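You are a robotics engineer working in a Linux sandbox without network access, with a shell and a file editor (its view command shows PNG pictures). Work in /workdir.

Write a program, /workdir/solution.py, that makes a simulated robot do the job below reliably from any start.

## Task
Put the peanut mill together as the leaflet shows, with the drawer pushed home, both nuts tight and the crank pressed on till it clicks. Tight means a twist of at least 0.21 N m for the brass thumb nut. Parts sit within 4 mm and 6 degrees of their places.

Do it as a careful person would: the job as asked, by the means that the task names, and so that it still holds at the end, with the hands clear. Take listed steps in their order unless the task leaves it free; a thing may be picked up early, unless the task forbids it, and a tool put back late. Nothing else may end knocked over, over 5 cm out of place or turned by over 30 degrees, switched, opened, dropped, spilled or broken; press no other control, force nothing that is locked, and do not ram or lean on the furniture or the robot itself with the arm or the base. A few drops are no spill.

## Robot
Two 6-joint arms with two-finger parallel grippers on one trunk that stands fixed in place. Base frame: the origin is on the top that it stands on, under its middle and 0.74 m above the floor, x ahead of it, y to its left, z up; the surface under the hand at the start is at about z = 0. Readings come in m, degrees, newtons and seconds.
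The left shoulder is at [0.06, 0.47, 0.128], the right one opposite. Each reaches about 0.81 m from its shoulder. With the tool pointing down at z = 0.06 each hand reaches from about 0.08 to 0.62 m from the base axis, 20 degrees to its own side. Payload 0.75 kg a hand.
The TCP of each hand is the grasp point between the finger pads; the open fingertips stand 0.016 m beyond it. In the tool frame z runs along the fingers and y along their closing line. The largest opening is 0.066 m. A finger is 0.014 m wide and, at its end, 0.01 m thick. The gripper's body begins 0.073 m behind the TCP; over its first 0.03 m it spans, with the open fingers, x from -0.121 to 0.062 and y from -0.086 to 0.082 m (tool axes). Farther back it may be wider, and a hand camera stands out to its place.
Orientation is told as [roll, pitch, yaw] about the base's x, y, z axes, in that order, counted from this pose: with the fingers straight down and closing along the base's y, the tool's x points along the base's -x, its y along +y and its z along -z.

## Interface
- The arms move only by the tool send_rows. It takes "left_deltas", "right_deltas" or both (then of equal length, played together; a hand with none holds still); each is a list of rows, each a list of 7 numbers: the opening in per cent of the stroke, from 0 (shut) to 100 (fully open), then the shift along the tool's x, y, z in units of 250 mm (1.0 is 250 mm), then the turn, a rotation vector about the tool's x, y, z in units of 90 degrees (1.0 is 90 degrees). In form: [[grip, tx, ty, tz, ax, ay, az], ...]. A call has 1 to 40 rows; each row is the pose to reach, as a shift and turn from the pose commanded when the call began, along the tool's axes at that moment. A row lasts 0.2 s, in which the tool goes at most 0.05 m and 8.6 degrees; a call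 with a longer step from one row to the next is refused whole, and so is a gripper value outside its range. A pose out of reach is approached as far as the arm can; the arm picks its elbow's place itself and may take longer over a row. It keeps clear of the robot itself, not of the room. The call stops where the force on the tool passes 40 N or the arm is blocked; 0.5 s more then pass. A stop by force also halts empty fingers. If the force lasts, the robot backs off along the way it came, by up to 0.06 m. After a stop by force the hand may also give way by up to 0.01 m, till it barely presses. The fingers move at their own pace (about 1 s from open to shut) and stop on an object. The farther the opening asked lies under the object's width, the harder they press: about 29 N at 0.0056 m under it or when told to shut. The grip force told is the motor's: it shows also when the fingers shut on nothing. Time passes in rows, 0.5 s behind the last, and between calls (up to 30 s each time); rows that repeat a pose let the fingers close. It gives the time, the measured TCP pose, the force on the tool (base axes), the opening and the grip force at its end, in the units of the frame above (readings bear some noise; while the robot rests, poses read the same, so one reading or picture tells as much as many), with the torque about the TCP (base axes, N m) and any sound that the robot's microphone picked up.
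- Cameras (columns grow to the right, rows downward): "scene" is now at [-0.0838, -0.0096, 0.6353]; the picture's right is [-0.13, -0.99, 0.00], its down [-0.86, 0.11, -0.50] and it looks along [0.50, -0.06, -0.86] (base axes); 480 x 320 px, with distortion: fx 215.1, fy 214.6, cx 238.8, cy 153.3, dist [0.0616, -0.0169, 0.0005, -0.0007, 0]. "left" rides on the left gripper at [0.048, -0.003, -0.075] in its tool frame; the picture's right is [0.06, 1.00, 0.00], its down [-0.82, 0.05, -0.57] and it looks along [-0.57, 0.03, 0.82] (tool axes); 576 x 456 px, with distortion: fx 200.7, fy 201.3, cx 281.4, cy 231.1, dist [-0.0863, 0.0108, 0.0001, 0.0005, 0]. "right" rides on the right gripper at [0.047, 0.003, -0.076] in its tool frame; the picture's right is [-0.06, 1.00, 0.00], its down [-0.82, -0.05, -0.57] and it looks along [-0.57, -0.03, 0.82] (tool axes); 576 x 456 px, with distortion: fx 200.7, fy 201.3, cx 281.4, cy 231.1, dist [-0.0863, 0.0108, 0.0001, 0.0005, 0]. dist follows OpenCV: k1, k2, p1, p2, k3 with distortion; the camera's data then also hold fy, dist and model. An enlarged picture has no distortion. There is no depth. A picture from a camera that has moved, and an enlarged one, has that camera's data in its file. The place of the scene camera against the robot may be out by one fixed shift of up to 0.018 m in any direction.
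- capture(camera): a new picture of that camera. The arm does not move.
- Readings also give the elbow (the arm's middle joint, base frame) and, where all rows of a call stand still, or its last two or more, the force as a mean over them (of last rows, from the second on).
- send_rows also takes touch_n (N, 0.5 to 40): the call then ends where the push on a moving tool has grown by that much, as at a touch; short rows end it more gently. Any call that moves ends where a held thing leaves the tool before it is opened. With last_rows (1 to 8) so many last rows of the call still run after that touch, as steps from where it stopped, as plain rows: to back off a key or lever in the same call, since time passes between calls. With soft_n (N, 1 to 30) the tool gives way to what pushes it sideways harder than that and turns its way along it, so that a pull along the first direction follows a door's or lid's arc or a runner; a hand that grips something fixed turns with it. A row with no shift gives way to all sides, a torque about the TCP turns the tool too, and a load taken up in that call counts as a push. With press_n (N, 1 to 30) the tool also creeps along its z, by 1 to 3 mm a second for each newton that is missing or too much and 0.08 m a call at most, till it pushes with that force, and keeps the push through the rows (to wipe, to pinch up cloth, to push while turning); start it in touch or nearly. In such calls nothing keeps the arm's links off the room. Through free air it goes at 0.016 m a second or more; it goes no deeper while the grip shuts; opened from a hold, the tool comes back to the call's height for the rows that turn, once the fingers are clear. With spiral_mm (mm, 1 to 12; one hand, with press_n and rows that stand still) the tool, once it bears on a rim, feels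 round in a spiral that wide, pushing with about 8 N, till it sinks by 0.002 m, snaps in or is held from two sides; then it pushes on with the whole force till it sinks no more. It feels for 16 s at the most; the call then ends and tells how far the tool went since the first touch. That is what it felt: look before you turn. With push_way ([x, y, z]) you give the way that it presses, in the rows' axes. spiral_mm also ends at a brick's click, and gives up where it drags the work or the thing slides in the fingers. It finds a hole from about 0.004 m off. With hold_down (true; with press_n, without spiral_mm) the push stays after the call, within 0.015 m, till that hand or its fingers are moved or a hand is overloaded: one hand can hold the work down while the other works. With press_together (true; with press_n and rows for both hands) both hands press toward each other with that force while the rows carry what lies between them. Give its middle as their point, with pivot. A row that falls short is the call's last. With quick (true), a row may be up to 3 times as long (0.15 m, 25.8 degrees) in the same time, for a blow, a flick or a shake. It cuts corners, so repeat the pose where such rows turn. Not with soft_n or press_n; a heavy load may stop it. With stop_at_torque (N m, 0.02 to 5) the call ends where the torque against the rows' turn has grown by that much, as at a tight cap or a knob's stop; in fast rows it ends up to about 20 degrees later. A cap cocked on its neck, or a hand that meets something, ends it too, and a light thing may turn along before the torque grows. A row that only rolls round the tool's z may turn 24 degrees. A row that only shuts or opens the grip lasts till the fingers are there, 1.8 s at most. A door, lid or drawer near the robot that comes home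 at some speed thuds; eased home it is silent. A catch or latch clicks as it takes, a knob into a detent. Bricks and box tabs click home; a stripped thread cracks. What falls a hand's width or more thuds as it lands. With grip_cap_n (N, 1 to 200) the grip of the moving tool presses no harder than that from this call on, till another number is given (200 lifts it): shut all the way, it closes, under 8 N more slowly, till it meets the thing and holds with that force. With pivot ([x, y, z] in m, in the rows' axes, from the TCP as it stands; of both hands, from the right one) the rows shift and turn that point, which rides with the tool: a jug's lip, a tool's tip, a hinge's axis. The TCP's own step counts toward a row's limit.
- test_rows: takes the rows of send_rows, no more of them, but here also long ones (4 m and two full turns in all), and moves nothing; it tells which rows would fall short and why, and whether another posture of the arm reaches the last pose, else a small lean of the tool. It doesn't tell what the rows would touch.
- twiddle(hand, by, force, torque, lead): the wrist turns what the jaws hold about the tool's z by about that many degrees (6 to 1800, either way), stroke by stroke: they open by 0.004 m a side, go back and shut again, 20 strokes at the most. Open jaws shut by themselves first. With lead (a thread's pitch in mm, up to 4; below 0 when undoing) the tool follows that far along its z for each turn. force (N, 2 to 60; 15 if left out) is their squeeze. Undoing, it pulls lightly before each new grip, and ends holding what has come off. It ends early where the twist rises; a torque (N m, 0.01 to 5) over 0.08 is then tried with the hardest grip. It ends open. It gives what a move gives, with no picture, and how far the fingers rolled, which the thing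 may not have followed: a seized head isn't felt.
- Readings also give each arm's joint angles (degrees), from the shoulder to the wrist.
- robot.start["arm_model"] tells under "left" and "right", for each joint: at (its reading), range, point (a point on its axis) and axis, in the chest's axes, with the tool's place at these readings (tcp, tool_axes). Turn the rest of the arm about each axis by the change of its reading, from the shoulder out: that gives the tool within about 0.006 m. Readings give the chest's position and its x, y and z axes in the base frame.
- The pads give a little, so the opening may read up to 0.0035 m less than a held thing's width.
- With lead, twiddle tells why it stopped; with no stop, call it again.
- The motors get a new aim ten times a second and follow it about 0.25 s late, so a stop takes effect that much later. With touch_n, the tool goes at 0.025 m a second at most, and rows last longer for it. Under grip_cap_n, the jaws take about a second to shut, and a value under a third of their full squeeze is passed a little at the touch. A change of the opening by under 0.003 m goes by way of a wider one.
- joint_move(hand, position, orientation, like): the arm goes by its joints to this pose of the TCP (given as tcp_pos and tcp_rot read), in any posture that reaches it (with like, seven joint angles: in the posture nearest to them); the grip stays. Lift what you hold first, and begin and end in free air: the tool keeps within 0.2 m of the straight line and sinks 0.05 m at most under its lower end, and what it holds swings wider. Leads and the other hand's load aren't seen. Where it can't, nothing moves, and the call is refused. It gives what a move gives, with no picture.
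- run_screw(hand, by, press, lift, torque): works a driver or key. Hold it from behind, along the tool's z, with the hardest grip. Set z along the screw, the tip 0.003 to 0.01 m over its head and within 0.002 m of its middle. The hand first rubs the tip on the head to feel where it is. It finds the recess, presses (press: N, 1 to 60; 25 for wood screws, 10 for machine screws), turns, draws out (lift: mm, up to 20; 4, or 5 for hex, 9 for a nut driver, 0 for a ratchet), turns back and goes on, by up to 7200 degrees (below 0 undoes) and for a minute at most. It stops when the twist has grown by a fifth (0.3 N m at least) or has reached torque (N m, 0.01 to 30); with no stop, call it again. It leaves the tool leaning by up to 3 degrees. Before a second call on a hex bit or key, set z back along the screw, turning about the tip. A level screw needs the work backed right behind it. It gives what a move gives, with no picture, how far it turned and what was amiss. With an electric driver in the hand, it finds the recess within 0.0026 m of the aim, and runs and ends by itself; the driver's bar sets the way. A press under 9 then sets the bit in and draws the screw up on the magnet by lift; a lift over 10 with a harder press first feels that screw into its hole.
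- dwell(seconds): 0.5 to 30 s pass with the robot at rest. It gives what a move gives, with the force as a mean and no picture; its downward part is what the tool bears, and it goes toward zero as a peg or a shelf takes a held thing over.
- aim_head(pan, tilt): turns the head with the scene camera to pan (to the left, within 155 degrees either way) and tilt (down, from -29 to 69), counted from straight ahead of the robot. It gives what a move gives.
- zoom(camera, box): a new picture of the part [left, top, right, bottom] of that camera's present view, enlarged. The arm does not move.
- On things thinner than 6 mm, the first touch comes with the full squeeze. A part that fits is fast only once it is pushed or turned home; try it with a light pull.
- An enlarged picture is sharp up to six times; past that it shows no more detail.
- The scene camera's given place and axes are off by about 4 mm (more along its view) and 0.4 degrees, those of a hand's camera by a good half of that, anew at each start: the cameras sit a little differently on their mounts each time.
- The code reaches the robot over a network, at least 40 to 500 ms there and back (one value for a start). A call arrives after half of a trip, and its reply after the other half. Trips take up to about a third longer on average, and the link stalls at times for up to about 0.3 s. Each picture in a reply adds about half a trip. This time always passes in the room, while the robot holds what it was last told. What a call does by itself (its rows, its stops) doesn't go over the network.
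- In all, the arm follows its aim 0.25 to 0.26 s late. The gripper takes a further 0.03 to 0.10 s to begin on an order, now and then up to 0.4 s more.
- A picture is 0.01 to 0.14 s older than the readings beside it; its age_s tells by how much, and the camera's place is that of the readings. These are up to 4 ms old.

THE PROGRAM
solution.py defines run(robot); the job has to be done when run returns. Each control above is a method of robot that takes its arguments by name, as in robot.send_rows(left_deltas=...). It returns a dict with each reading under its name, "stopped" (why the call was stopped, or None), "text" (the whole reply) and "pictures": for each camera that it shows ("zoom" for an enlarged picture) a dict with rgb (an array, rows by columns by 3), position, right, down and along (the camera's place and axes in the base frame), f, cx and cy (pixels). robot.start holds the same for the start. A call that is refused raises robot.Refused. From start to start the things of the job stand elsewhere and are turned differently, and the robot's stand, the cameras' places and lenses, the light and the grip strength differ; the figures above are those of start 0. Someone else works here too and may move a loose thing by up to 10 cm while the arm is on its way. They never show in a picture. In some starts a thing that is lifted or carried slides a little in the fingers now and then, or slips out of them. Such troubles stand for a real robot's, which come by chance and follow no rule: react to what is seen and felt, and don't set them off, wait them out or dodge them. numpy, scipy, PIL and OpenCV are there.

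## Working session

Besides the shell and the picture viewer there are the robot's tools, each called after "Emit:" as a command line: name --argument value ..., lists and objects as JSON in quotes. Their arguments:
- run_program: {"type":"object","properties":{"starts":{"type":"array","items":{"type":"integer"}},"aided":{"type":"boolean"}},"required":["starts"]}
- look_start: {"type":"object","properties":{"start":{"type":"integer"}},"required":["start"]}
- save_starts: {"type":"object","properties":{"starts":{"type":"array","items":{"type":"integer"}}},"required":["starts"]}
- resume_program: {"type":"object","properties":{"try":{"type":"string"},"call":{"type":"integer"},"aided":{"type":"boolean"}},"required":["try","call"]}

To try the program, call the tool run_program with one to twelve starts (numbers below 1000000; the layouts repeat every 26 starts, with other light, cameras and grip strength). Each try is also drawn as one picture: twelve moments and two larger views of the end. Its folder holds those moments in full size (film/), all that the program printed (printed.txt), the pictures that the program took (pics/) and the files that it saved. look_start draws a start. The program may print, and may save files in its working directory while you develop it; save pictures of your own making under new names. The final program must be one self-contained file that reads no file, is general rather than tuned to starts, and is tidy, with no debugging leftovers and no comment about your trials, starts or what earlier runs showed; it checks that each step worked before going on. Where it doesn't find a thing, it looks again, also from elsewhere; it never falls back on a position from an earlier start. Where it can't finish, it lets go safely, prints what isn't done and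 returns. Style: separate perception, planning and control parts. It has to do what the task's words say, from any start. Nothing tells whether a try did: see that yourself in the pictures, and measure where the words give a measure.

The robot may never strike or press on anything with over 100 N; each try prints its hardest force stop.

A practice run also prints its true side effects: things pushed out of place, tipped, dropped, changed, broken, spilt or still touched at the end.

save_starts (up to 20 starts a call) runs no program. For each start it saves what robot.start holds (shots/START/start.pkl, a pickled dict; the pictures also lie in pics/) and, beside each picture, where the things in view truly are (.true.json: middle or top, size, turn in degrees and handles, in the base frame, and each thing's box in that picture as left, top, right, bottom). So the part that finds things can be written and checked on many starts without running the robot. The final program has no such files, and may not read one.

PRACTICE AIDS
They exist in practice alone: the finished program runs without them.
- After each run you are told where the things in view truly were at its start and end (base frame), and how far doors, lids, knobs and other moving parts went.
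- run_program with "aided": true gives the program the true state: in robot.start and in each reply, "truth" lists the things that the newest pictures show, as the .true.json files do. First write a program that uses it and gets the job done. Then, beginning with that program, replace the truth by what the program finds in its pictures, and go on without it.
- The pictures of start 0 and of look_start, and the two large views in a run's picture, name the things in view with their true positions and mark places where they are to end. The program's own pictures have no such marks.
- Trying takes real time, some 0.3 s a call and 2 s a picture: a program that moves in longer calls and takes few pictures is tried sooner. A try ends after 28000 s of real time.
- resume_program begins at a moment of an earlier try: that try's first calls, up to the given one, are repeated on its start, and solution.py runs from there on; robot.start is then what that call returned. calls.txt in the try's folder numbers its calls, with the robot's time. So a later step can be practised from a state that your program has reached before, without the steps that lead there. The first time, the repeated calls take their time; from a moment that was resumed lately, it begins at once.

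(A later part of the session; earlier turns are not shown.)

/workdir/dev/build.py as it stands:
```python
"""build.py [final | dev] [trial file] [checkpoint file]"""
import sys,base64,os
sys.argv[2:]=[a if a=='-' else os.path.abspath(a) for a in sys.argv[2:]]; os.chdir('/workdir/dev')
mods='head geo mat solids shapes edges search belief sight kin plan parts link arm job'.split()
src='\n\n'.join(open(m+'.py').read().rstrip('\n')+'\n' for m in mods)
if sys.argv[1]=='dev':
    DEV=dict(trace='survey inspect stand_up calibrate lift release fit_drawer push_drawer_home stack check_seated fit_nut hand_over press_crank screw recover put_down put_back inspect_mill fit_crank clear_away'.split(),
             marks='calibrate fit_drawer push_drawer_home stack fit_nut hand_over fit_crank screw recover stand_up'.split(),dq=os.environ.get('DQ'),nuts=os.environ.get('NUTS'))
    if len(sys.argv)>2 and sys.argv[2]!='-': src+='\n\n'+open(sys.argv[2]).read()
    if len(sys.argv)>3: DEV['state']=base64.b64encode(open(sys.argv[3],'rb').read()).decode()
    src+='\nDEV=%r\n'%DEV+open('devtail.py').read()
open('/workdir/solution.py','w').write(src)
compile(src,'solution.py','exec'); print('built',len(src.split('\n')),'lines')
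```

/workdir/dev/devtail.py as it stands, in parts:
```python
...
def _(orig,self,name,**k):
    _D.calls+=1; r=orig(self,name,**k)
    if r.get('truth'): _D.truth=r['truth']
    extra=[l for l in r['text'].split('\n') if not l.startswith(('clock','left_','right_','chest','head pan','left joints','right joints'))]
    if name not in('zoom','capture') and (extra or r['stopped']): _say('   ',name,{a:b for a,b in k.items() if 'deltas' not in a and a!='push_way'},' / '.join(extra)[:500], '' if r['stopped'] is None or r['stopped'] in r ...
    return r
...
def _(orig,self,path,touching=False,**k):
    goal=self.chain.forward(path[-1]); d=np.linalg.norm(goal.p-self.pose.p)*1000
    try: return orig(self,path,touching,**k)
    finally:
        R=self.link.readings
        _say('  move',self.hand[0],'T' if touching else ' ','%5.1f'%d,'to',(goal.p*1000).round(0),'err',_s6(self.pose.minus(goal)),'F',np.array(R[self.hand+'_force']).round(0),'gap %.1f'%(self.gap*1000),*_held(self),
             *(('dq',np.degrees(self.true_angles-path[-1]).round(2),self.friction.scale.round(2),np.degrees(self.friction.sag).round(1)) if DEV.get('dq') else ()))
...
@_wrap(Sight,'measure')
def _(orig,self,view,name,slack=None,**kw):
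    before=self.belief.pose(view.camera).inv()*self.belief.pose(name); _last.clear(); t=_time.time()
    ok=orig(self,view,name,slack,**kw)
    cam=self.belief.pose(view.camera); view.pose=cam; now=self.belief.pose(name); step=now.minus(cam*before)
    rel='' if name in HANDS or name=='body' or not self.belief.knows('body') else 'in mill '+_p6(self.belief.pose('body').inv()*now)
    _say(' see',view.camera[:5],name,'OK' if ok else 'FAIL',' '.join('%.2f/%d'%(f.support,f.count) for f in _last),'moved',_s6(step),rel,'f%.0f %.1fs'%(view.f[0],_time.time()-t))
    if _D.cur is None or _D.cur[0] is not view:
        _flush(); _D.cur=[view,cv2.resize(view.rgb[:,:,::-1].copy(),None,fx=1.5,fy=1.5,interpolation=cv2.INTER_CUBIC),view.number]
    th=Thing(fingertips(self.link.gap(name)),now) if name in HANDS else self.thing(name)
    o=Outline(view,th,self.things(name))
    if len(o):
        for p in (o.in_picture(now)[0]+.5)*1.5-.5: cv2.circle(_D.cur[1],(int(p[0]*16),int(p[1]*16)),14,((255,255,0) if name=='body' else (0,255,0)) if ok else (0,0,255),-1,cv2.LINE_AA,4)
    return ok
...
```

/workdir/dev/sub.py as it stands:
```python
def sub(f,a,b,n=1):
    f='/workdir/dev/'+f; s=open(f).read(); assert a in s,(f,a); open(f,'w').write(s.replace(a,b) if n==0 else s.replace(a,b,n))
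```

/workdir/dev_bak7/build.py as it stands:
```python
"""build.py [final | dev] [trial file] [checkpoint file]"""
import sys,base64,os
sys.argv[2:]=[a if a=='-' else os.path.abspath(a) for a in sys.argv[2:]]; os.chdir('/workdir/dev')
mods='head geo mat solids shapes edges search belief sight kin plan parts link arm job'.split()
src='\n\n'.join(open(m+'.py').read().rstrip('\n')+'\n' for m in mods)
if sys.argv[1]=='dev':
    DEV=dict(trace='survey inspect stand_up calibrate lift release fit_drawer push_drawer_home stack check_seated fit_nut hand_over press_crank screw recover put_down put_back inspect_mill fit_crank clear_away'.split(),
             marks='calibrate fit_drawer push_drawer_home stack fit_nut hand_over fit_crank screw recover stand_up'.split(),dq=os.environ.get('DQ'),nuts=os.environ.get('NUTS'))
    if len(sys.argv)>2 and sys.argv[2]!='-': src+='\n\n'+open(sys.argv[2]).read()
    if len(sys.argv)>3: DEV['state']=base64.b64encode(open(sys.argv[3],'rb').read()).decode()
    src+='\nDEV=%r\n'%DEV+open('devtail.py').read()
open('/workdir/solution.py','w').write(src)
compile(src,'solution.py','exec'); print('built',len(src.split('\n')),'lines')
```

```bash
cd /workdir; cat dev/sight.py dev/plan.py
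```

```text
# ----------------------------------------------------------------------------
# Perception: taking pictures and measuring the parts in them
# ----------------------------------------------------------------------------
SURE, LIKELY, POSSIBLE = 0.68, 0.5, 0.42
NUDGED, SLIPPED, ROCKED = spread((8, 8, 0.5), 0.1, 8), spread(4, 5, 5), spread(0.7, 1, 1)
FINEST_PIXEL = 0.3 * MM
SEARCH_ORDER = {"body": "left", "cover": "right", "ring": "right", "crank": "right", "hopper": "right",
                "drawer": "left", "near nut": "left", "far nut": "left", "spindle": "right"}
TABLE_HALVES = {"left": (vec(-0.04, -0.06), vec(0.35, 0.42)), "right": (vec(-0.04, -0.42), vec(0.35, 0.06))}


def own_half_first(name):
    return sorted(HANDS, key=lambda half: half != SEARCH_ORDER[name])


class Sight:
    def __init__(self, link):
        self.link, self.belief = link, link.belief
        self.lenses = {camera: View(picture) for camera, picture in link.robot.start["pictures"].items()}
        self.belief.put("scene camera", self.lenses["scene"].pose, spread(9, 0.45, 0.45))
        for hand in HANDS:
            self.belief.put(hand + " camera", self.lenses[hand].pose, spread(2.3, 0.25, 0.25), hand)

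    def thing(self, name):
        solids = gripper(self.link.gap(name)) if name in HANDS else SHAPES[name].solids
        return Thing(solids, self.belief.pose(name))

    def things(self, *without):
        names = [name for name in SHAPES if self.belief.knows(name)] + list(HANDS)
        return [self.thing(name) for name in names if name not in without]

    def picture(self, camera, points, margin=0.0):
        """An enlarged picture that shows the points, with that margin (m) around them."""
        lens = self.lenses[camera]
        lens.pose = self.belief.pose(camera + " camera")
        around = np.concatenate([points + margin * way for way in (*np.eye(3), *-np.eye(3))])
        uv = np.clip(lens.project(around), 0, lens.size)
        low, high = uv.min(0), uv.max(0)
        finest = lens.f[0] * FINEST_PIXEL / np.linalg.norm(points.mean(0) - lens.pose.p)
        half = lens.size / 2 * np.clip(max(*(high - low) / lens.size, finest), 1 / 6, 0.95)
        middle = np.clip((low + high) / 2, half, lens.size - half)
        reply = self.link.call("zoom", camera=camera, box=[float(v) for v in (*(middle - half), *(middle + half))])
        view = View(reply["pictures"]["zoom"], camera + " camera")
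        if camera in HANDS:
            tool = view.pose * self.belief.nominal[view.camera].inv()
            angles = self.link.chains[camera].inverse(tool, self.belief.angles[camera])
            if angles is not None:
                self.belief.read_joints(camera, angles)
        view.pose = self.belief.pose(view.camera)
        return view

    def measure(self, view, name, slack=None, least=POSSIBLE):
        """Fit a thing in the view and take that in. If it is not where it should be, allow it `slack`.

        A hand stands for its own fingers. Returns whether the thing was seen.
        """
        view.pose = self.belief.pose(view.camera)
        thing = Thing(fingertips(self.link.gap(name)), self.belief.pose(name)) if name in HANDS else self.thing(name)
        others, prior = self.things(name), self.belief.doubt(name, view.camera)
        fit, moved = hunt_pose(view, thing, prior, others), False
        if fit.support < SURE and slack is not None:
            wide = hunt_pose(view, thing, prior + slack, others)
            if wide.beats(fit, 0.08):
                fit, moved = wide, True
            holder = self.belief.parent[name]
            if fit.support < SURE and view.camera == f"{holder} camera":
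                far = hunt_in_fingers(view, thing, self.belief.pose(holder) * Pose(PINCH), others)
                if far and far.merit > SURE and far.beats(fit, 0.15):
                    self.belief.put(name, far.pose, spread(2, 3, 3), holder)
                    return self.measure(view, name)
        if fit.support < least or fit.count < 20:
            return False
        if moved:
            self.belief.loosen(name, slack)
        self.belief.absorb(name, view.camera, fit)
        return True

    def survey(self, camera, area):
        low, high = area
        corners = [(x, y, z) for x in (low[0], high[0]) for y in (low[1], high[1]) for z in (0, 0.06)]
        return self.picture(camera, np.array(corners))

    def take_stock(self, camera, names, halves=HANDS):
        """Confirm the things at their places or search those halves of the table. Returns the ones not found."""
        views = {half: self.survey(camera, TABLE_HALVES[half]) for half in halves}
        missing = [name for name in names if not (self.belief.knows(name) and any(
            self.measure(view, name, NUDGED if name == "body" else None, SURE - 0.1) for view in views.values()))]
        for name in missing:
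            if name != "body":
                self.belief.forget(name)
        return [name for name in missing if not any(
            self.find(views[half], name, TABLE_HALVES[half])
            for half in own_half_first(name) if half in halves)]

    def find(self, view, name, area):
        """Search the area of the table for a part and take in where it stands. Returns whether it was found."""
        view.pose = self.belief.pose(view.camera)
        shape, standing_around = SHAPES[name], self.things(name, *HANDS) + [Thing(POLE, Pose())]
        for merit, thing in search_standing(view, shape, area, self.things(name)):
            if merit > LIKELY and not is_covered(thing, standing_around):
                standing = upright(np.r_[thing.pose.p[:2], shape.stands_at], thing.pose.yaw)
                self.belief.put(name, standing, spread((15, 15, 0.5 if name == "body" else 2), 0.15, 5))
                self.measure(view, name)
                return True
        return False

    def suspects(self, name, half):
        """The ways in which a fallen part may lie on that half of the table, grouped by spot, the best first."""
        area, standing_around = TABLE_HALVES[half], self.things(name, *HANDS) + [Thing(POLE, Pose())]
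        candidates = fallen_candidates(self.survey("scene", area), SHAPES[name], area, self.things(name))
        groups = []
        for _, thing in best_first(candidates):
            near = [group for group in groups if np.linalg.norm((group[0].middle - thing.middle)[:2]) < 30 * MM]
            if near:
                near[0].append(thing)
            else:
                groups.append([thing])
        return [group[:16] for group in groups if not is_covered(group[0], standing_around)]

    def tell_apart(self, camera, name, suspects, parent=None):
        """Look closely and take in the best of the suspects, if it is the part. Upright ones are preferred.

        The suspects lie loose on the table or, with the body as their parent, hang on the mill.
        """
        view = self.picture(camera, np.concatenate([thing.cloud(0.02) for thing in suspects]), 15 * MM)
        others = self.things(name)

        def merit(fit):
            return fit.merit * (1.0 if parent else openness(view, suspects[0].at(fit.pose), others))

        best = max((hunt_pose(view, thing, HANGING if parent else ASKEW, others) for thing in suspects),
                   key=lambda fit: merit(fit) + 0.04 * (fit.pose.lean < 10))
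        if merit(best) > (SURE + 0.07 if parent or name == "spindle" else LIKELY + 0.05):
            self.belief.put(name, best.pose, spread(5, 4, 4), parent)
            return self.measure(view, name)
        return False
# ----------------------------------------------------------------------------
# Planning: paths, clearance and grasps
# ----------------------------------------------------------------------------
ROW_TIME = 0.2
SAG_ROOM = 18 * MM
AWKWARD = 12.0
SHARED_AREA, POLE_ROOM = (vec(0.06, -0.045), vec(0.16, 0.05)), 0.099
DETOURS = [(0.0, 1), (0.07, 1), (0.07, 0), (0.14, 1), (0.14, 0)]


def tool_axes(azimuth, lean=0.0, roll=0.0):
    """Fingers that point down and lean toward the azimuth; with no roll the camera is on the low side."""
    return about(EZ, azimuth) @ about(EY, -lean) @ TOOL_DOWN @ about(EZ, roll)


def cheapest(options):
    return min(options, key=lambda option: option[0])


def bearing(source, target):
    return np.degrees(np.arctan2(target[1] - source[1], target[0] - source[0]))


def straight_path(chain, q, goal, speed, goal_angles=None):
    """Joint angles, one set for each row, that take the tool along a straight line and ease in and out."""
    start = chain.forward(q)
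    end = chain.inverse(goal, q) if goal_angles is None else goal_angles
    if end is None:
        raise Trouble("a pose is out of reach")
    length = max(np.linalg.norm(goal.p - start.p), 0.2 * np.abs(end - q).max())
    count = int(1.3 * length / (speed * ROW_TIME)) + 2
    path = []
    for t in np.arange(1, count + 1) / count:
        share = 0.4 * t + 0.3 * (1 - np.cos(np.pi * t))
        between = q + share * (end - q)
        R = chain.forward(between).R
        along = unit(start.R[:, 2] + share * (goal.R[:, 2] - start.R[:, 2]))
        angles = chain.inverse(Pose(start.p + share * (goal.p - start.p), rot_between(R[:, 2], along) @ R), between)
        path.append(between if angles is None or np.abs(angles - between).max() > 0.8 else angles)
    return path


def path_through(chain, q, stops):
    """Joint angles from the first stop, which lies near q, through the others; None if one is out of reach."""
    angles = [chain.inverse(stops[0], q)] + [chain.natural(stop) for stop in stops[1:]]
    if any(stop is None for stop in angles):
        return None
    path = angles[:1]
    for stop, end in zip(stops[1:], angles[1:]):
        path += straight_path(chain, path[-1], stop, 0.13, end)
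    return path


class Planner:
    """Judges poses of a hand against the arm's reach and against everything that is known to stand around."""

    def __init__(self, sight):
        self.sight, self.belief, self.chains = sight, sight.belief, sight.link.chains
        feet, guards = ([Thing(solids, Pose(chain.shoulder * vec(1, 1, 0))) for chain in self.chains.values()]
                        for solids in (ARM_FOOT, FOOT_GUARD))
        self.fixtures, self.guards = (np.concatenate([thing.cloud(10 * MM) for thing in (Thing(POLE, Pose()), *things)])
                                      for things in (feet, guards))
        self.failed_grasps = []

    def obstacles(self, *without):
        return np.concatenate([self.fixtures] + [thing.cloud(8 * MM) for thing in self.sight.things(*without)])

    @staticmethod
    def clearance(solids, pose, obstacles):
        """How far the solids at that pose stay from the points, up to 30 mm."""
        local, room = pose.inv()(obstacles).T.copy(), 30 * MM
        for solid in solids:
            low, high = solid.corners.min(0)[:, None] - room, solid.corners.max(0)[:, None] + room
            room = solid.distance(local[:, np.all((local > low) & (local < high), 0)].T).min(initial=room)
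        return room

    def strain(self, hand, pose):
        """A cost that grows toward the limits of the arm's reach and toward a straight wrist."""
        q = self.chains[hand].natural(pose)
        if q is None:
            return np.inf
        elbow, forearm, wrist, roll = np.abs(np.degrees(q[2:]))
        excess = vec((55 - elbow) / 15, (elbow - 150) / 15, (forearm - 60) / 30, (22 - wrist) / 10, (roll - 150) / 10)
        return np.sum(np.maximum(excess, 0) ** 2)

    def cost(self, hand, poses, gap, obstacles):
        """How awkward it is for the hand to take these poses. The fingers may come closer than the rest of it."""
        solids, total = gripper(gap), 0.0
        for pose in poses:
            heights = [pose(solid.corners)[:, 2].min() for solid in solids]
            room = min(self.clearance(solids[:2], pose, obstacles) + 8 * MM, 3 * min(heights[:2]) + 5 * MM,
                       self.clearance(solids[2:], pose, obstacles), min(heights[2:]) - 15 * MM,
                       3 * self.clearance(HAND_GUARD, pose, self.guards) - 5 * MM)
            total += self.strain(hand, pose) + (max(0.0, 20 * MM - room) / (7 * MM)) ** 2
        return total

    def viewpoint(self, hand, point):
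        """A pose from which the hand's camera looks down at the point."""
        shoulder = self.chains[hand].shoulder
        azimuth, back = bearing(shoulder, point), min(np.linalg.norm((point - shoulder)[:2]) - 0.2, 0.06)
        return Pose(point * vec(1, 1, 0) + about(EZ, azimuth) @ vec(-back, 0, 0.19), tool_axes(azimuth, 5))

    def grasp_cost(self, hand, grasp, part, obstacles):
        tool = part * grasp.tool
        failures = sum(apart(tool, failed) < 18 * MM for failed in self.failed_grasps)
        return grasp.penalty + 3 * failures + self.cost(
            hand, [tool, backed_off(tool, grasp.standoff)], grasp.opening, obstacles)

    def best_grasp(self, hand, name, part, later_cost=lambda grasp: 0.0):
        """The cost of the least awkward way to take the part at that pose, and that way."""
        obstacles = self.obstacles(hand, name)
        return cheapest((later_cost(grasp) + self.grasp_cost(hand, grasp, part, obstacles), grasp)
                        for grasp in grasps_for(name))

    def bare_spots(self, name):
        """The roomiest bare spot in each row of the area that both hands reach, each after its drawback."""
        (x0, y0), (x1, y1) = SHARED_AREA
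        view, obstacles = self.sight.survey("scene", SHARED_AREA), self.obstacles(name, *HANDS)
        disc = level_steps(np.linspace(-22, 22, 7) * MM)[:, :3]

        def rated_spot(x, y):
            room = np.linalg.norm(obstacles[obstacles[:, 2] < 0.06, :2] - (x, y), axis=1).min()
            bare = view.has_colour(view.project(disc + (x, y, 0)), WALNUT).mean()
            return max(0.0, 55 * MM - room) / (12 * MM) + 30 * (1 - bare) + abs(y) / (30 * MM), Pose((x, y, 0))

        return [cheapest(rated_spot(x, y) for x in np.arange(x0, x1, 0.005) if np.hypot(x, y) > POLE_ROOM)
                for y in np.arange(y0, y1, 0.015)]

    def meeting_place(self, name, giver, grasp, taker):
        """The pose in which a hand puts down a part, held with that grasp, for the taker."""
        obstacles, options = self.obstacles(name, *HANDS), []
        for drawback, spot in self.bare_spots(name):
            taking = self.best_grasp(taker, name, spot, regrasp_cost)[0]
            for place in (upright(spot.p, yaw) for yaw in range(0, 360, 15)):
                options.append((drawback + taking + self.grasp_cost(giver, grasp, place, obstacles), place))
        return cheapest(options)[1]

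    def way_to_right(self, name, vacated):
        """The hand and the grasp with which to stand a fallen part up, and the pose in which to put it down.

        That is at a vacated place in the tray or, for a round part, on the bare table.
        """
        solids, obstacles, options = SHAPES[name].solids, self.obstacles(name, *HANDS), []
        spots = [(0.0, Pose(place)) for place in vacated] + ([] if SHAPES[name].period else self.bare_spots(name))
        bounds = [Block(Thing(solids, Pose()).cloud(20 * MM) / MM, UNKNOWN)]

        def ways(part, hands):
            return sorted(((self.grasp_cost(hand, grasp, part, obstacles), hand, grasp, attitude) for hand in hands
                           for grasp, attitude in righting_grasps(name, part)), key=lambda way: way[0])

        def taking_anew(hand, place):
            return ways(place, [hand])[0][0] if place.lean > FALLEN_OVER else self.best_grasp(hand, name, place)[0]

        for taking, hand, grasp, attitude in ways(self.belief.pose(name), HANDS)[:4]:
            settled = resting(solids, attitude).pose
            for drawback, spot in spots:
                for place in (upright(spot.p, yaw) * settled for yaw in range(0, 360, 20)):
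                    crowding = max(0.0, 12 * MM - self.clearance(bounds, place, obstacles)) / (2 * MM)
                    placing = drawback + crowding + self.grasp_cost(hand, grasp, place, obstacles) - grasp.penalty
                    options.append((taking + placing, hand, grasp, place))
        cost, *way = cheapest((cost + taking_anew(hand, place), hand, grasp, place)
                              for cost, hand, grasp, place in sorted(options, key=lambda option: option[0])[:40])
        if cost > 2 * AWKWARD:
            raise Trouble(f"the {name} has fallen where it cannot be taken")
        return way

    def drawer_pitch(self, hand, tool_in_drawer):
        """The least awkward pitch at which to bring in the drawer, held in that way, and its cost."""
        mill, obstacles = self.belief.pose("body"), self.obstacles(hand, "drawer")
        front = [Block(solid.cloud(10 * MM) / MM, UNKNOWN) for solid in (DRAWER[0], DRAWER[-1])]
        rated = []
        for pitch in (0, 15, 28, 40):
            poses = [mill * drawer_entry(level, pitch) for level in vec(10, 0, -10, -18, -26) * MM]
            room = min(self.clearance(front, pose, self.fixtures) for pose in poses)
            holding = self.cost(hand, [pose * tool_in_drawer for pose in poses[::2]], 0.0, obstacles)
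            rated.append((pitch / 20 + (max(0.0, 10 * MM - room) / (3 * MM)) ** 2 + holding, pitch))
        return min(rated)

    def way_to_push(self, hand, short):
        """The least awkward side, azimuth and lean at which to push the drawer that last stretch."""
        mill, obstacles = self.belief.pose("body"), self.obstacles(hand, "drawer")
        ways = [(side, azimuth, lean) for side in (1, -1) for azimuth in (0, -15, 15, 30) for lean in (20, 10, 0, -10)]
        return min(ways, key=lambda way: (20 - way[2]) / 40 + self.cost(
            hand, [mill * drawer_push(distance, *way) for distance in (short + 8 * MM, short / 2, 0)], 0.0, obstacles))

    def route(self, hand, goal, gap, load=None):
        """Joint angles that take the hand up and across to a place over the goal, clear of everything."""
        chain, q = self.chains[hand], self.belief.angles[hand] + self.belief.joint_error(hand)
        start = chain.forward(q)
        solids, obstacles = gripper(gap), self.obstacles(hand, load)
        if load is not None:
            solids = solids + [Block(start.inv()(self.sight.thing(load).cloud(20 * MM)) / MM, UNKNOWN)]
        roomiest = (-np.inf, None)
        for detour, turn_early in DETOURS:
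            for height in min(start.p[2], goal.p[2]) + np.r_[-1, np.arange(0, 0.25, 0.015)]:
                stops = [Pose(np.r_[pose.p[:2], max(pose.p[2], height)], pose.R)
                         for pose in (start, goal.shifted(SAG_ROOM * EZ))]
                if detour:
                    stops.insert(1, Pose((stops[0].p + stops[1].p) / 2 + detour * EX, stops[turn_early].R))
                across = path_through(chain, q, stops)
                if across is None:
                    break
                rooms = [self.clearance(solids, chain.forward(angles), obstacles) for angles in across]
                path = (straight_path(chain, q, stops[0], 0.1) if stops[0].p[2] > start.p[2] else []) + across[1:]
                if min(rooms) >= max(4 * MM, min(25 * MM, rooms[0] - 3 * MM, rooms[-1] - 3 * MM)):
                    return path
                if min(rooms) > roomiest[0] + 1 * MM:
                    roomiest = min(rooms), path
        if roomiest[0] < 4 * MM:
            raise Trouble(f"there is no free way for the {hand} hand")
        return roomiest[1]
```

```bash
cd /workdir; cat dev/parts.py dev/arm.py dev/link.py; cat lg
```

```text
# ----------------------------------------------------------------------------
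# Planning: how each part is held and where it goes
# ----------------------------------------------------------------------------
@dataclass
class Grasp:
    """A hand's pose in the part's frame, the opening to come with, and how wide the part is there."""
    tool: Pose
    opening: float
    width: float
    standoff: float
    penalty: float = 0.0


@dataclass
class Seat:
    """A part's place in the mill's frame, and its way there.

    It is brought to the level `hover`, has to find its way at each of the `entries`, and runs along its `guides`.
    """
    place: Pose
    hover: float
    entries: tuple
    guides: tuple


def seat_at(place, hover, entries, guides=()):
    return Seat(Pose(vec(*place) * MM), hover * MM, tuple(vec(*entries) * MM), guides)


SEATS = {"drawer": seat_at((-56.1, 0, 14), 10, [0]),
         "ring": seat_at((0, 0, 74), 99, [81.1]),
         "spindle": seat_at((0, 0, 76), 158, [125.2], ["ring"]),
         "hopper": seat_at((0, 0, 96), 212, [110]),
         "near nut": seat_at((0, STUD_Y, 100.3), 128, [110], ["hopper"]),
         "far nut": seat_at((0, -STUD_Y, 100.3), 128, [110], ["hopper"]),
         "cover": seat_at((0, 0, 145), 212, [194, 178], ["hopper", "spindle"]),
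         "crank": seat_at((0, 0, 178), 212, [194], ["cover", "spindle"])}
NUTS = ("near nut", "far nut")
FALLEN_OVER, ROUNDABOUT = 35.0, 3.0

# Where a part that has fallen over is pinched to stand it up again (mm).
HOLDS = {"spindle": [(0, 0, z) for z in (58, 42, 74, 90)], "crank": [(0, -70.2, 45)],
         "near nut": [(0, 0, 12)], "far nut": [(0, 0, 12)]}
MOUTH, SLOT_HEIGHT, DRAWER_BACK = -55 * MM, 47 * MM, vec(97, 0, 40) * MM


def pinching(point, axes, pinch=PINCH):
    """The tool's pose that has the middle of its pads at the point (mm)."""
    return Pose(vec(*point) * MM - axes @ pinch, axes)


def grasps_for(name):
    """The ways to take a part that stands upright."""
    circle = range(0, 360, 15)
    if name == "drawer":
        return [Grasp(pinching((22, side * 38.3, 30), tool_axes(0, lean)), 30 * MM, 3.4 * MM, 50 * MM,
                      0.3 * (side < 0) + lean / 60) for side in (1, -1) for lean in (0, 12, 24)]
    if name == "ring":
        return [Grasp(pinching((0, 0, 19), tool_axes(turn, 25)), FULL_GAP, 56 * MM, 45 * MM) for turn in circle]
    if name == "spindle":
        return [Grasp(pinching((0, 0, 58), tool_axes(turn, 30)), 50 * MM, 18 * MM, 55 * MM) for turn in circle]
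    if name == "hopper":
        return [Grasp(pinching(about(EZ, turn) @ vec(-41, 0, 44), tool_axes(turn, 16, -90)), 28 * MM, 6 * MM,
                      50 * MM) for turn in circle]
    if name == "cover":
        return [Grasp(pinching((0, 0, 21.5), tool_axes(turn, 30)), 56 * MM, 30 * MM, 45 * MM) for turn in circle]
    if name == "crank":
        return [Grasp(pinching((0, 0, 13), tool_axes(90, 20)), 50 * MM, 25.8 * MM, 45 * MM)]
    return [nut_grasp(turn, lean) for lean in (0, -12, -22) for turn in circle]


def nut_grasp(turn, lean=0):
    """Only a grasp from straight above serves for screwing; a leaning one gets a nut out of a tight corner."""
    return Grasp(pinching((0, 0, 15), tool_axes(turn, lean), PINCH * EZ), 44 * MM, 27.6 * MM, 45 * MM, abs(lean) / 20)


def regrasp_cost(grasp):
    """A nut that is held with a lean has to be put down and taken anew."""
    return 7.0 * (grasp.penalty > 0)


def righting_grasps(name, part):
    """The ways to take a part that has fallen over, each with the attitude in which to put it down.

    The fingers close along a level line and swing about it; a nut tips the last of the way by itself.
    A part that lies badly for that is first laid down elsewhere as it is.
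    """
    width, up, swing = grasps_for(name)[0].width, part.R[2], 77 if name in NUTS else 110
    floor = Thing(SHAPES[name].solids, part).cloud(5 * MM)[:, 2].min()
    points = [point + up * max(0.0, 13 - (part(point * MM)[2] - floor) / MM) for point in np.array(HOLDS[name], float)]
    downward = bearing(up, (0, 0))

    def grasp(point, turn, lean, roll, width=width, penalty=0.0):
        return Grasp(pinching(point, tool_axes(turn, lean, roll)), width + 18 * MM, width, 45 * MM, penalty)

    ways = [(grasp(point, turn, part.lean - back, roll), about(EY, max(0.0, part.lean - swing)) @ about(EZ, -turn))
            for point in points for turn in (range(0, 360, 45) if part.lean > 160 else [downward])
            for back, roll in ((22, 0), (32, 0), (35, 180), (45, 180))]
    if name == "crank":
        return ways + [(grasp((0, 0, 10), downward + lean, 90, roll, 20.3 * MM, ROUNDABOUT), part.R)
                       for lean in (0, -25, 25) for roll in (-90, 90)]
    return ways + [(grasp(point, downward, part.lean - back, roll, width, ROUNDABOUT), part.R)
                   for point in points for back in (0, -20) for roll in (0, 180)]


def backed_off(tool, distance):
    return tool.shifted(-distance * tool.R[:, 2])


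def tool_for(place, tool_in_part, azimuth=None):
    """The tool's pose that puts the part at the place; a round part is turned so as to give the azimuth."""
    tool = place * tool_in_part
    if azimuth is None:
        return tool
    turn = about(place.R[:, 2], azimuth - bearing(tool.R[:, 0], (0, 0)))
    return Pose(place.p + turn @ (tool.p - place.p), turn @ tool.R)


def drawer_entry(level, pitch):
    """The drawer's pose in the mill's frame with the top of its back that far outside the mouth.

    It enters with its knob raised by `pitch` degrees, which clears the pole, and is level once it is well inside.
    """
    tilt = np.radians(pitch) * np.clip(1 + level / (26 * MM), 0, 1)
    height = DRAWER_BACK[2] * np.cos(tilt)
    slack = SLOT_HEIGHT - height + min(level, 0) * np.tan(tilt)
    back = vec(MOUTH - level, 0, SEATS["drawer"].place.p[2] + min(slack / 2, 3.2 * MM) + height)
    return Pose(back, rot(tilt * EY)) * Pose(-DRAWER_BACK)


def drawer_push(short, side, azimuth, lean):
    """The shut hand's pose in the mill's frame at the drawer's front, with the drawer that far short of home.

    It bears on one side of the knob. It has the given lean near the pole, and leans back as it nears the mill.
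    """
    axes = tool_axes(azimuth, np.interp(short, (5 * MM, 50 * MM), (20, lean)))
    return SEATS["drawer"].place.shifted(-short * EX) * pinching((-16.6, side * 26, 38), axes)


def level_of(name, pose):
    """How far a part at that pose in the mill's frame has come along its way in; the level falls as it goes."""
    return MOUTH - pose(DRAWER_BACK)[0] if name == "drawer" else pose.p[2]


def way_in(name):
    """Poses in the mill's frame at which a part may rest that has been let go over its place."""
    seat, outward = SEATS[name], -EX if name == "drawer" else EZ
    length = seat.entries[0] - level_of(name, seat.place)
    return [seat.place.shifted(outward * step) for step in np.linspace(0, length, int(length / (12 * MM)) + 2)]


def off_line(name, pose):
    """How far a part at that pose in the mill's frame is beside its way in."""
    return np.linalg.norm(np.delete(pose.p - SEATS[name].place.p, 0 if name == "drawer" else 2))
# ----------------------------------------------------------------------------
# Control: moving an arm
# ----------------------------------------------------------------------------
FULL_GAP = 66 * MM
TREMOR = np.radians(0.16)
ROLL_STEP = 23.0


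def dead_band(chain, q):
    """How far a command has to lead each joint before it moves; the shoulder's grows with the load on it."""
    points = chain.links(q)[1]
    return np.radians([0.31, 0.05 + 1.5 * np.linalg.norm((points[4] - points[1])[:2]), 0.45, 0.18, 0.18, 0.23])


class Friction:
    """Learns each soft joint's sag and the size of its dead band from moves in free air (a Kalman filter)."""

    def __init__(self):
        self.sag, self.scale = np.zeros(6), np.ones(6)
        self.P = np.array([np.diag([np.radians(0.4), 0.2]) ** 2] * 6)

    def loosen(self, sag, scale=0.0):
        self.P[:, 0, 0] += np.radians(sag) ** 2
        self.P[:, 1, 1] += scale ** 2

    def learn(self, lead, sense, band):
        """Take in by how much the command leads the joints at the end of a move."""
        surprise = lead - self.sag - sense * band * self.scale
        H, noise = np.c_[np.ones(6), sense * band], (TREMOR + band * (1 - np.abs(sense))) ** 2
        if np.any(surprise ** 2 > 16 * (np.einsum("ja,jab,jb->j", H, self.P, H) + noise)):
            self.loosen(np.degrees(surprise))
        PH = np.einsum("jab,jb->ja", self.P, H)
        gain = PH / (np.sum(H * PH, 1) + noise)[:, None]
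        self.scale = np.clip(self.scale + gain[:, 1] * surprise, 0.5, 1.8)
        self.sag = self.sag + gain[:, 0] * surprise
        self.P -= gain[:, :, None] * PH[:, None, :]


class Arm:
    """One arm. Poses given to it are true ones: it allows for the joints' offsets and for their friction."""

    def __init__(self, link, hand):
        self.link, self.hand = link, hand
        self.belief, self.chain = link.belief, link.chains[hand]
        self.friction, self.sense = Friction(), np.zeros(6)
        self.aim = self.angles.copy()
        self.opening = FULL_GAP

    @property
    def angles(self):
        return self.belief.angles[self.hand]

    @property
    def true_angles(self):
        return self.angles + self.belief.joint_error(self.hand)

    @property
    def pose(self):
        return self.belief.pose(self.hand)

    @property
    def gap(self):
        return self.link.gap(self.hand)

    @property
    def squeeze(self):
        return self.link.readings[self.hand + "_grip_force"]

    def send(self, poses, openings=None, **options):
        """Send rows, given as poses relative to the commanded pose."""
        grips = np.clip(100 * np.array(openings or [self.opening] * len(poses)) / FULL_GAP, 0, 100)
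        rows = [np.r_[grip, pose.p / 0.25, rotvec_of(pose.R) / (np.pi / 2)].tolist() for grip, pose in zip(grips, poses)]
        return self.link.call("send_rows", **{self.hand + "_deltas": rows}, **options)

    def set_opening(self, opening):
        self.opening = opening
        self.friction.loosen(0.15)
        return self.send([Pose()] * 2)

    def lead(self, q):
        return self.friction.sag + self.sense * self.friction.scale * dead_band(self.chain, q)

    def forget_aim(self):
        """A stop sets the command to the measured pose."""
        self.friction.loosen(0.3)
        self.aim = self.angles.copy()

    def check(self, reply):
        if reply["stopped"]:
            self.forget_aim()
            raise Trouble(f"the {self.hand} arm was stopped: {reply['stopped']}")
        if "out of reach" in reply["text"]:
            self.forget_aim()
            raise Trouble(f"the {self.hand} arm fell short")

    def follow(self, path, touching=False, **options):
        """Go through the true joint angles of the path."""
        targets = np.array(path) - self.belief.joint_error(self.hand)
        before, commands = self.angles.copy(), []
        for previous, target in zip([before, *targets], targets):
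            self.sense = np.clip(self.sense + (target - previous) / (0.4 * TREMOR), -1, 1)
            commands.append(target + self.lead(target))
        commands = self._subdivided(commands) + commands[-1:]
        for first in range(0, len(commands), 40):
            part, origin = commands[first:first + 40], self.chain.forward(self.aim).inv()
            reply = self.send([origin * self.chain.forward(q) for q in part], **options)
            self.aim = part[-1]
            self.check(reply)
        moved = np.linalg.norm(self.angles - before)
        self.friction.loosen(0.9 * moved, 0.06 * moved)
        if not touching:
            self.friction.learn(self.aim - self.angles, self.sense, dead_band(self.chain, self.angles))
        return reply

    def _subdivided(self, commands):
        """The commands with more put between them where a step would be too long for one row."""
        result = []
        for a, b in zip([self.aim, *commands], commands):
            step = self.chain.forward(b).minus(self.chain.forward(a))
            pieces = int(max(np.linalg.norm(step[:3]) / 0.042, np.linalg.norm(step[3:]) / 0.13)) + 1
            result += list(np.linspace(a, b, pieces + 1)[1:])
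        return result

    def glide(self, *goals, speed=0.04, touching=False):
        """Move the tool in straight lines through the goals, at about that many metres a second."""
        path = [self.true_angles]
        for goal in goals:
            path += straight_path(self.chain, path[-1], goal, speed)
        return self.follow(path[1:], touching)

    def settle(self, goal, tolerance=1.6 * MM, speed=0.04):
        """Move to a pose in free air and correct it a few times."""
        for _ in range(3):
            if apart(self.pose, goal) > tolerance:
                self.glide(goal, speed=speed)

    def roll(self, pose, *steps):
        """Aim at the pose and roll the wrist by each (degrees, opening) of the steps, the fingers moving first.

        Rolling shakes the other joints' friction loose, so their commands get no lead.
        """
        q = self.chain.inverse(pose, self.true_angles)
        if q is None:
            raise Trouble("a pose is out of reach")
        self.sense, free = np.zeros(6), steps[-1][1] > self.gap or len(steps) > 1
        start = np.r_[(q - self.belief.joint_error(self.hand) + self.lead(q))[:5], self.aim[5]]
        shift = self.chain.forward(self.aim).inv() * self.chain.forward(start)
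        rows, openings, turned = [Pose()], [steps[0][1]], 0.0
        for degrees, self.opening in steps:
            angles = np.linspace(turned, turned + degrees, int(np.ceil(abs(degrees) / ROLL_STEP)) + 1)
            rows += [shift * Pose(R=about(EZ, angle)) for angle in (*angles, angles[-1])]
            openings += [self.opening] * (len(angles) + 1)
            turned = angles[-1]
        reply = self.send(rows, openings)
        way = np.sign(self.chain.links(start)[2][5] @ self.chain.forward(start).R[:, 2])
        self.aim = start + np.eye(6)[5] * way * np.radians(turned)
        self.check(reply)
        if free:
            lead = np.r_[(self.aim - self.angles)[:5], self.friction.sag[5]]
            self.friction.loosen(0.1)
            self.friction.learn(lead, self.sense, dead_band(self.chain, q))

    def twist_until(self, torque, degrees):
        """Shut the fingers and roll the wrist, by so many degrees at most. Returns whether it met that torque."""
        angles, self.opening = np.linspace(0, degrees, int(degrees / 7) + 2), 0.0
        reply = self.send([Pose(R=about(EZ, angle)) for angle in (0, *angles)], stop_at_torque=torque)
        if reply["stopped"]:
            self.forget_aim()
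        else:
            self.aim = self.chain.inverse(self.chain.forward(self.aim) * Pose(R=about(EZ, degrees)), self.angles)
        return "torque" in (reply["stopped"] or "")
# ----------------------------------------------------------------------------
# Control: the link to the robot
# ----------------------------------------------------------------------------
class Link:
    """Makes the robot's calls and passes the newest joint readings on to the belief."""

    def __init__(self, robot):
        self.robot, self.readings, self.sounds = robot, robot.start, ""
        self.chains = {hand: Chain(robot.start, hand) for hand in HANDS}
        self.belief = Belief(self.chains, {hand: self._angles(hand) for hand in HANDS})

    def _angles(self, hand):
        """The joint readings, refined by the finer reading of the tool's pose."""
        rough = np.radians(self.readings[hand + "_joint angles"])[Chain.MOVING]
        fine = self.chains[hand].inverse(read_pose(self.readings, hand), rough)
        return rough if fine is None or np.abs(fine - rough).max() > 0.05 else fine

    def call(self, name, **arguments):
        try:
            reply = getattr(self.robot, name)(**arguments)
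        except self.robot.Refused as refusal:
            raise Trouble(f"the robot refused a call: {refusal}") from refusal
        if "clock" in reply:
            self.readings = reply
            self.sounds += "".join(line for line in reply["text"].splitlines() if line.startswith("heard"))
            for hand in HANDS:
                self.belief.read_joints(hand, self._angles(hand))
        return reply

    @property
    def has_clicked(self):
        return "snap" in self.sounds or "click" in self.sounds

    def gap(self, hand):
        return self.readings[hand + "_finger_gap"]
#!/bin/bash
# lg run from to [width] : compact log
f=$(ls -d /workdir/runs/$1/log.txt /workdir/runs/$1*/log.txt 2>/dev/null | head -1)
sed 's/  */ /g; s/\[ /[/g; s/ \]/]/g; s/-0\. /0 /g; s/\([0-9]\)\. /\1 /g; s/\([0-9]\)\.\]/\1]/g; s/ f[0-9]* [0-9.]*s$//' $f | { [ -z "$DQ" ] && sed 's/ dq .*//' || cat; } | awk -v a=${2:-0} -v b=${3:-99999} '{ if (match($0,/^\[[0-9]+ /)) n=substr($0,2,RLENGTH-2)+0; if (n>=a && n<=b) print }' | cut -c1-${4:-200}
```

```bash
cd /workdir/dev; python3 - <<'E'
from sub import sub
sub('devtail.py',"def _(orig,self,view,name,slack=None,**kw):","def _(orig,self,view,name,slack=None,*a,**kw):")
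sub('devtail.py',"ok=orig(self,view,name,slack,**kw)","ok=orig(self,view,name,slack,*a,**kw)")
E
cd ..; python3 dev/build.py dev dev/trial_drop.py
```

```text
built 2378 lines
```

Emit:
run_program --starts '[2,4]' --aided true

```text
start 2: the program ran to its end; ended at 1632 s after 425 calls; force stops 0; side effects: none; picture: runs/046_start2/film.png
truly, at the start (base frame, m): peanut mill body middle [0.244, 0.037, 0.063], turned -99.0 degrees; mill drawer middle [0.15, 0.311, 0.027], turned -86.0 degrees; grinding ring middle [0.052, -0.17, 0.015], turned -90.0 degrees; grinding spindle middle [0.15, -0.32, 0.063], turned -90.0 degrees; mill hopper middle [0.25, -0.23, 0.032], turned -90.0 degrees; hopper cover middle [0.15, -0.2, 0.017], turned -90.0 degrees; brass thumb nut middle [0.031, 0.335, 0.013], turned -86.0 degrees; brass thumb nut middle [0.036, 0.271, 0.013], turned -86.0 degrees; mill crank middle [0.06, -0.287, 0.031], turned -90.0 degrees; finished pastry roll middle [0.465, 0.44, 0.014], turned -87.0 degrees; small brown tray middle [0.495, 0.44, 0.011], turned -90.0 degrees; finished pastry roll middle [0.523, 0.44, 0.014], turned -94.0 degrees; large pastry sheet middle [0.444, -0.42, 0.016]; blue pastry board middle [0.48, -0.42, 0.008], turned -90.0 degrees; mill parts tray middle [0.15, -0.24, 0.017], turned -90.0 degrees; drawer tray middle [0.118, 0.308, 0.007], turned -86.0 degrees
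truly, at the end (base frame, m): peanut mill body middle [0.244, 0.037, 0.063], turned -99.0 degrees; mill drawer middle [0.232, 0.041, 0.037], turned -99.0 degrees; grinding ring middle [0.254, 0.036, 0.085], turned -152.0 degrees; grinding spindle middle [0.254, 0.035, 0.135], turned 2.0 degrees; mill hopper middle [0.254, 0.036, 0.124], turned -99.0 degrees; hopper cover middle [0.15, -0.2, 0.017], turned -90.0 degrees; brass thumb nut middle [0.012, 0.352, 0.013], turned -132.0 degrees; brass thumb nut middle [0.267, 0.116, 0.117], turned -156.0 degrees; mill crank middle [0.06, -0.287, 0.031], turned -90.0 degrees; large pastry sheet middle [0.444, -0.42, 0.016]; finished pastry roll middle [0.465, 0.44, 0.014], turned -87.0 degrees; blue pastry board middle [0.48, -0.42, 0.008], turned -90.0 degrees; mill parts tray middle [0.15, -0.24, 0.017], turned -90.0 degrees; small brown tray middle [0.495, 0.44, 0.011], turned -90.0 degrees; drawer tray middle [0.117, 0.307, 0.007], turned -86.0 degrees; finished pastry roll middle [0.523, 0.44, 0.014], turned -94.0 degrees
Stopped, because the far nut is not where it was. Not fitted: far nut, cover, crank

start 4: the program ran to its end; ended at 837 s after 289 calls; force stops 0; side effects: none; picture: runs/046_start4/film.png
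truly, at the start (base frame, m): peanut mill body middle [0.223, 0.073, 0.063], turned -93.0 degrees; mill drawer middle [0.244, 0.319, 0.027], turned -84.0 degrees; grinding ring middle [0.06, -0.163, 0.015], turned -87.0 degrees; grinding spindle middle [0.165, -0.309, 0.063], turned -87.0 degrees; mill hopper middle [0.261, -0.214, 0.032], turned -87.0 degrees; hopper cover middle [0.159, -0.189, 0.017], turned -87.0 degrees; brass thumb nut middle [0.124, 0.338, 0.013], turned -84.0 degrees; brass thumb nut middle [0.131, 0.275, 0.013], turned -84.0 degrees; mill crank middle [0.073, -0.28, 0.031], turned -87.0 degrees; peanut mill leaflet middle [0.508, 0.047, 0.133], turned -94.0 degrees; mill parts tray middle [0.161, -0.229, 0.017], turned -87.0 degrees; large pastry sheet middle [0.444, -0.42, 0.016]; blue pastry board middle [0.48, -0.42, 0.008], turned -90.0 degrees; drawer tray middle [0.212, 0.316, 0.007], turned -84.0 degrees
truly, at the end (base frame, m): peanut mill body middle [0.223, 0.073, 0.063], turned -93.0 degrees; mill drawer middle [0.211, 0.075, 0.037], turned -93.0 degrees; grinding ring middle [0.234, 0.073, 0.085], turned -140.0 degrees; grinding spindle middle [0.233, 0.072, 0.135], turned -55.0 degrees; mill hopper middle [0.234, 0.074, 0.124], turned -93.0 degrees; hopper cover middle [0.159, -0.189, 0.017], turned -88.0 degrees; brass thumb nut middle [0.124, 0.338, 0.013], turned -84.0 degrees; brass thumb nut middle [-0.002, -0.091, 0.014], turned -97.0 degrees; mill crank middle [0.073, -0.28, 0.031], turned -87.0 degrees; mill parts tray middle [0.161, -0.229, 0.017], turned -87.0 degrees; drawer tray middle [0.212, 0.316, 0.007], turned -84.0 degrees; finished pastry roll middle [0.465, 0.44, 0.014], turned -87.0 degrees; small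 brown tray middle [0.495, 0.44, 0.011], turned -90.0 degrees; finished pastry roll middle [0.523, 0.44, 0.014], turned -94.0 degrees; peanut mill leaflet middle [0.508, 0.047, 0.133], turned -94.0 degrees
Stopped, because the right arm fell short. Not fitted: near nut, far nut, cover, crank
```

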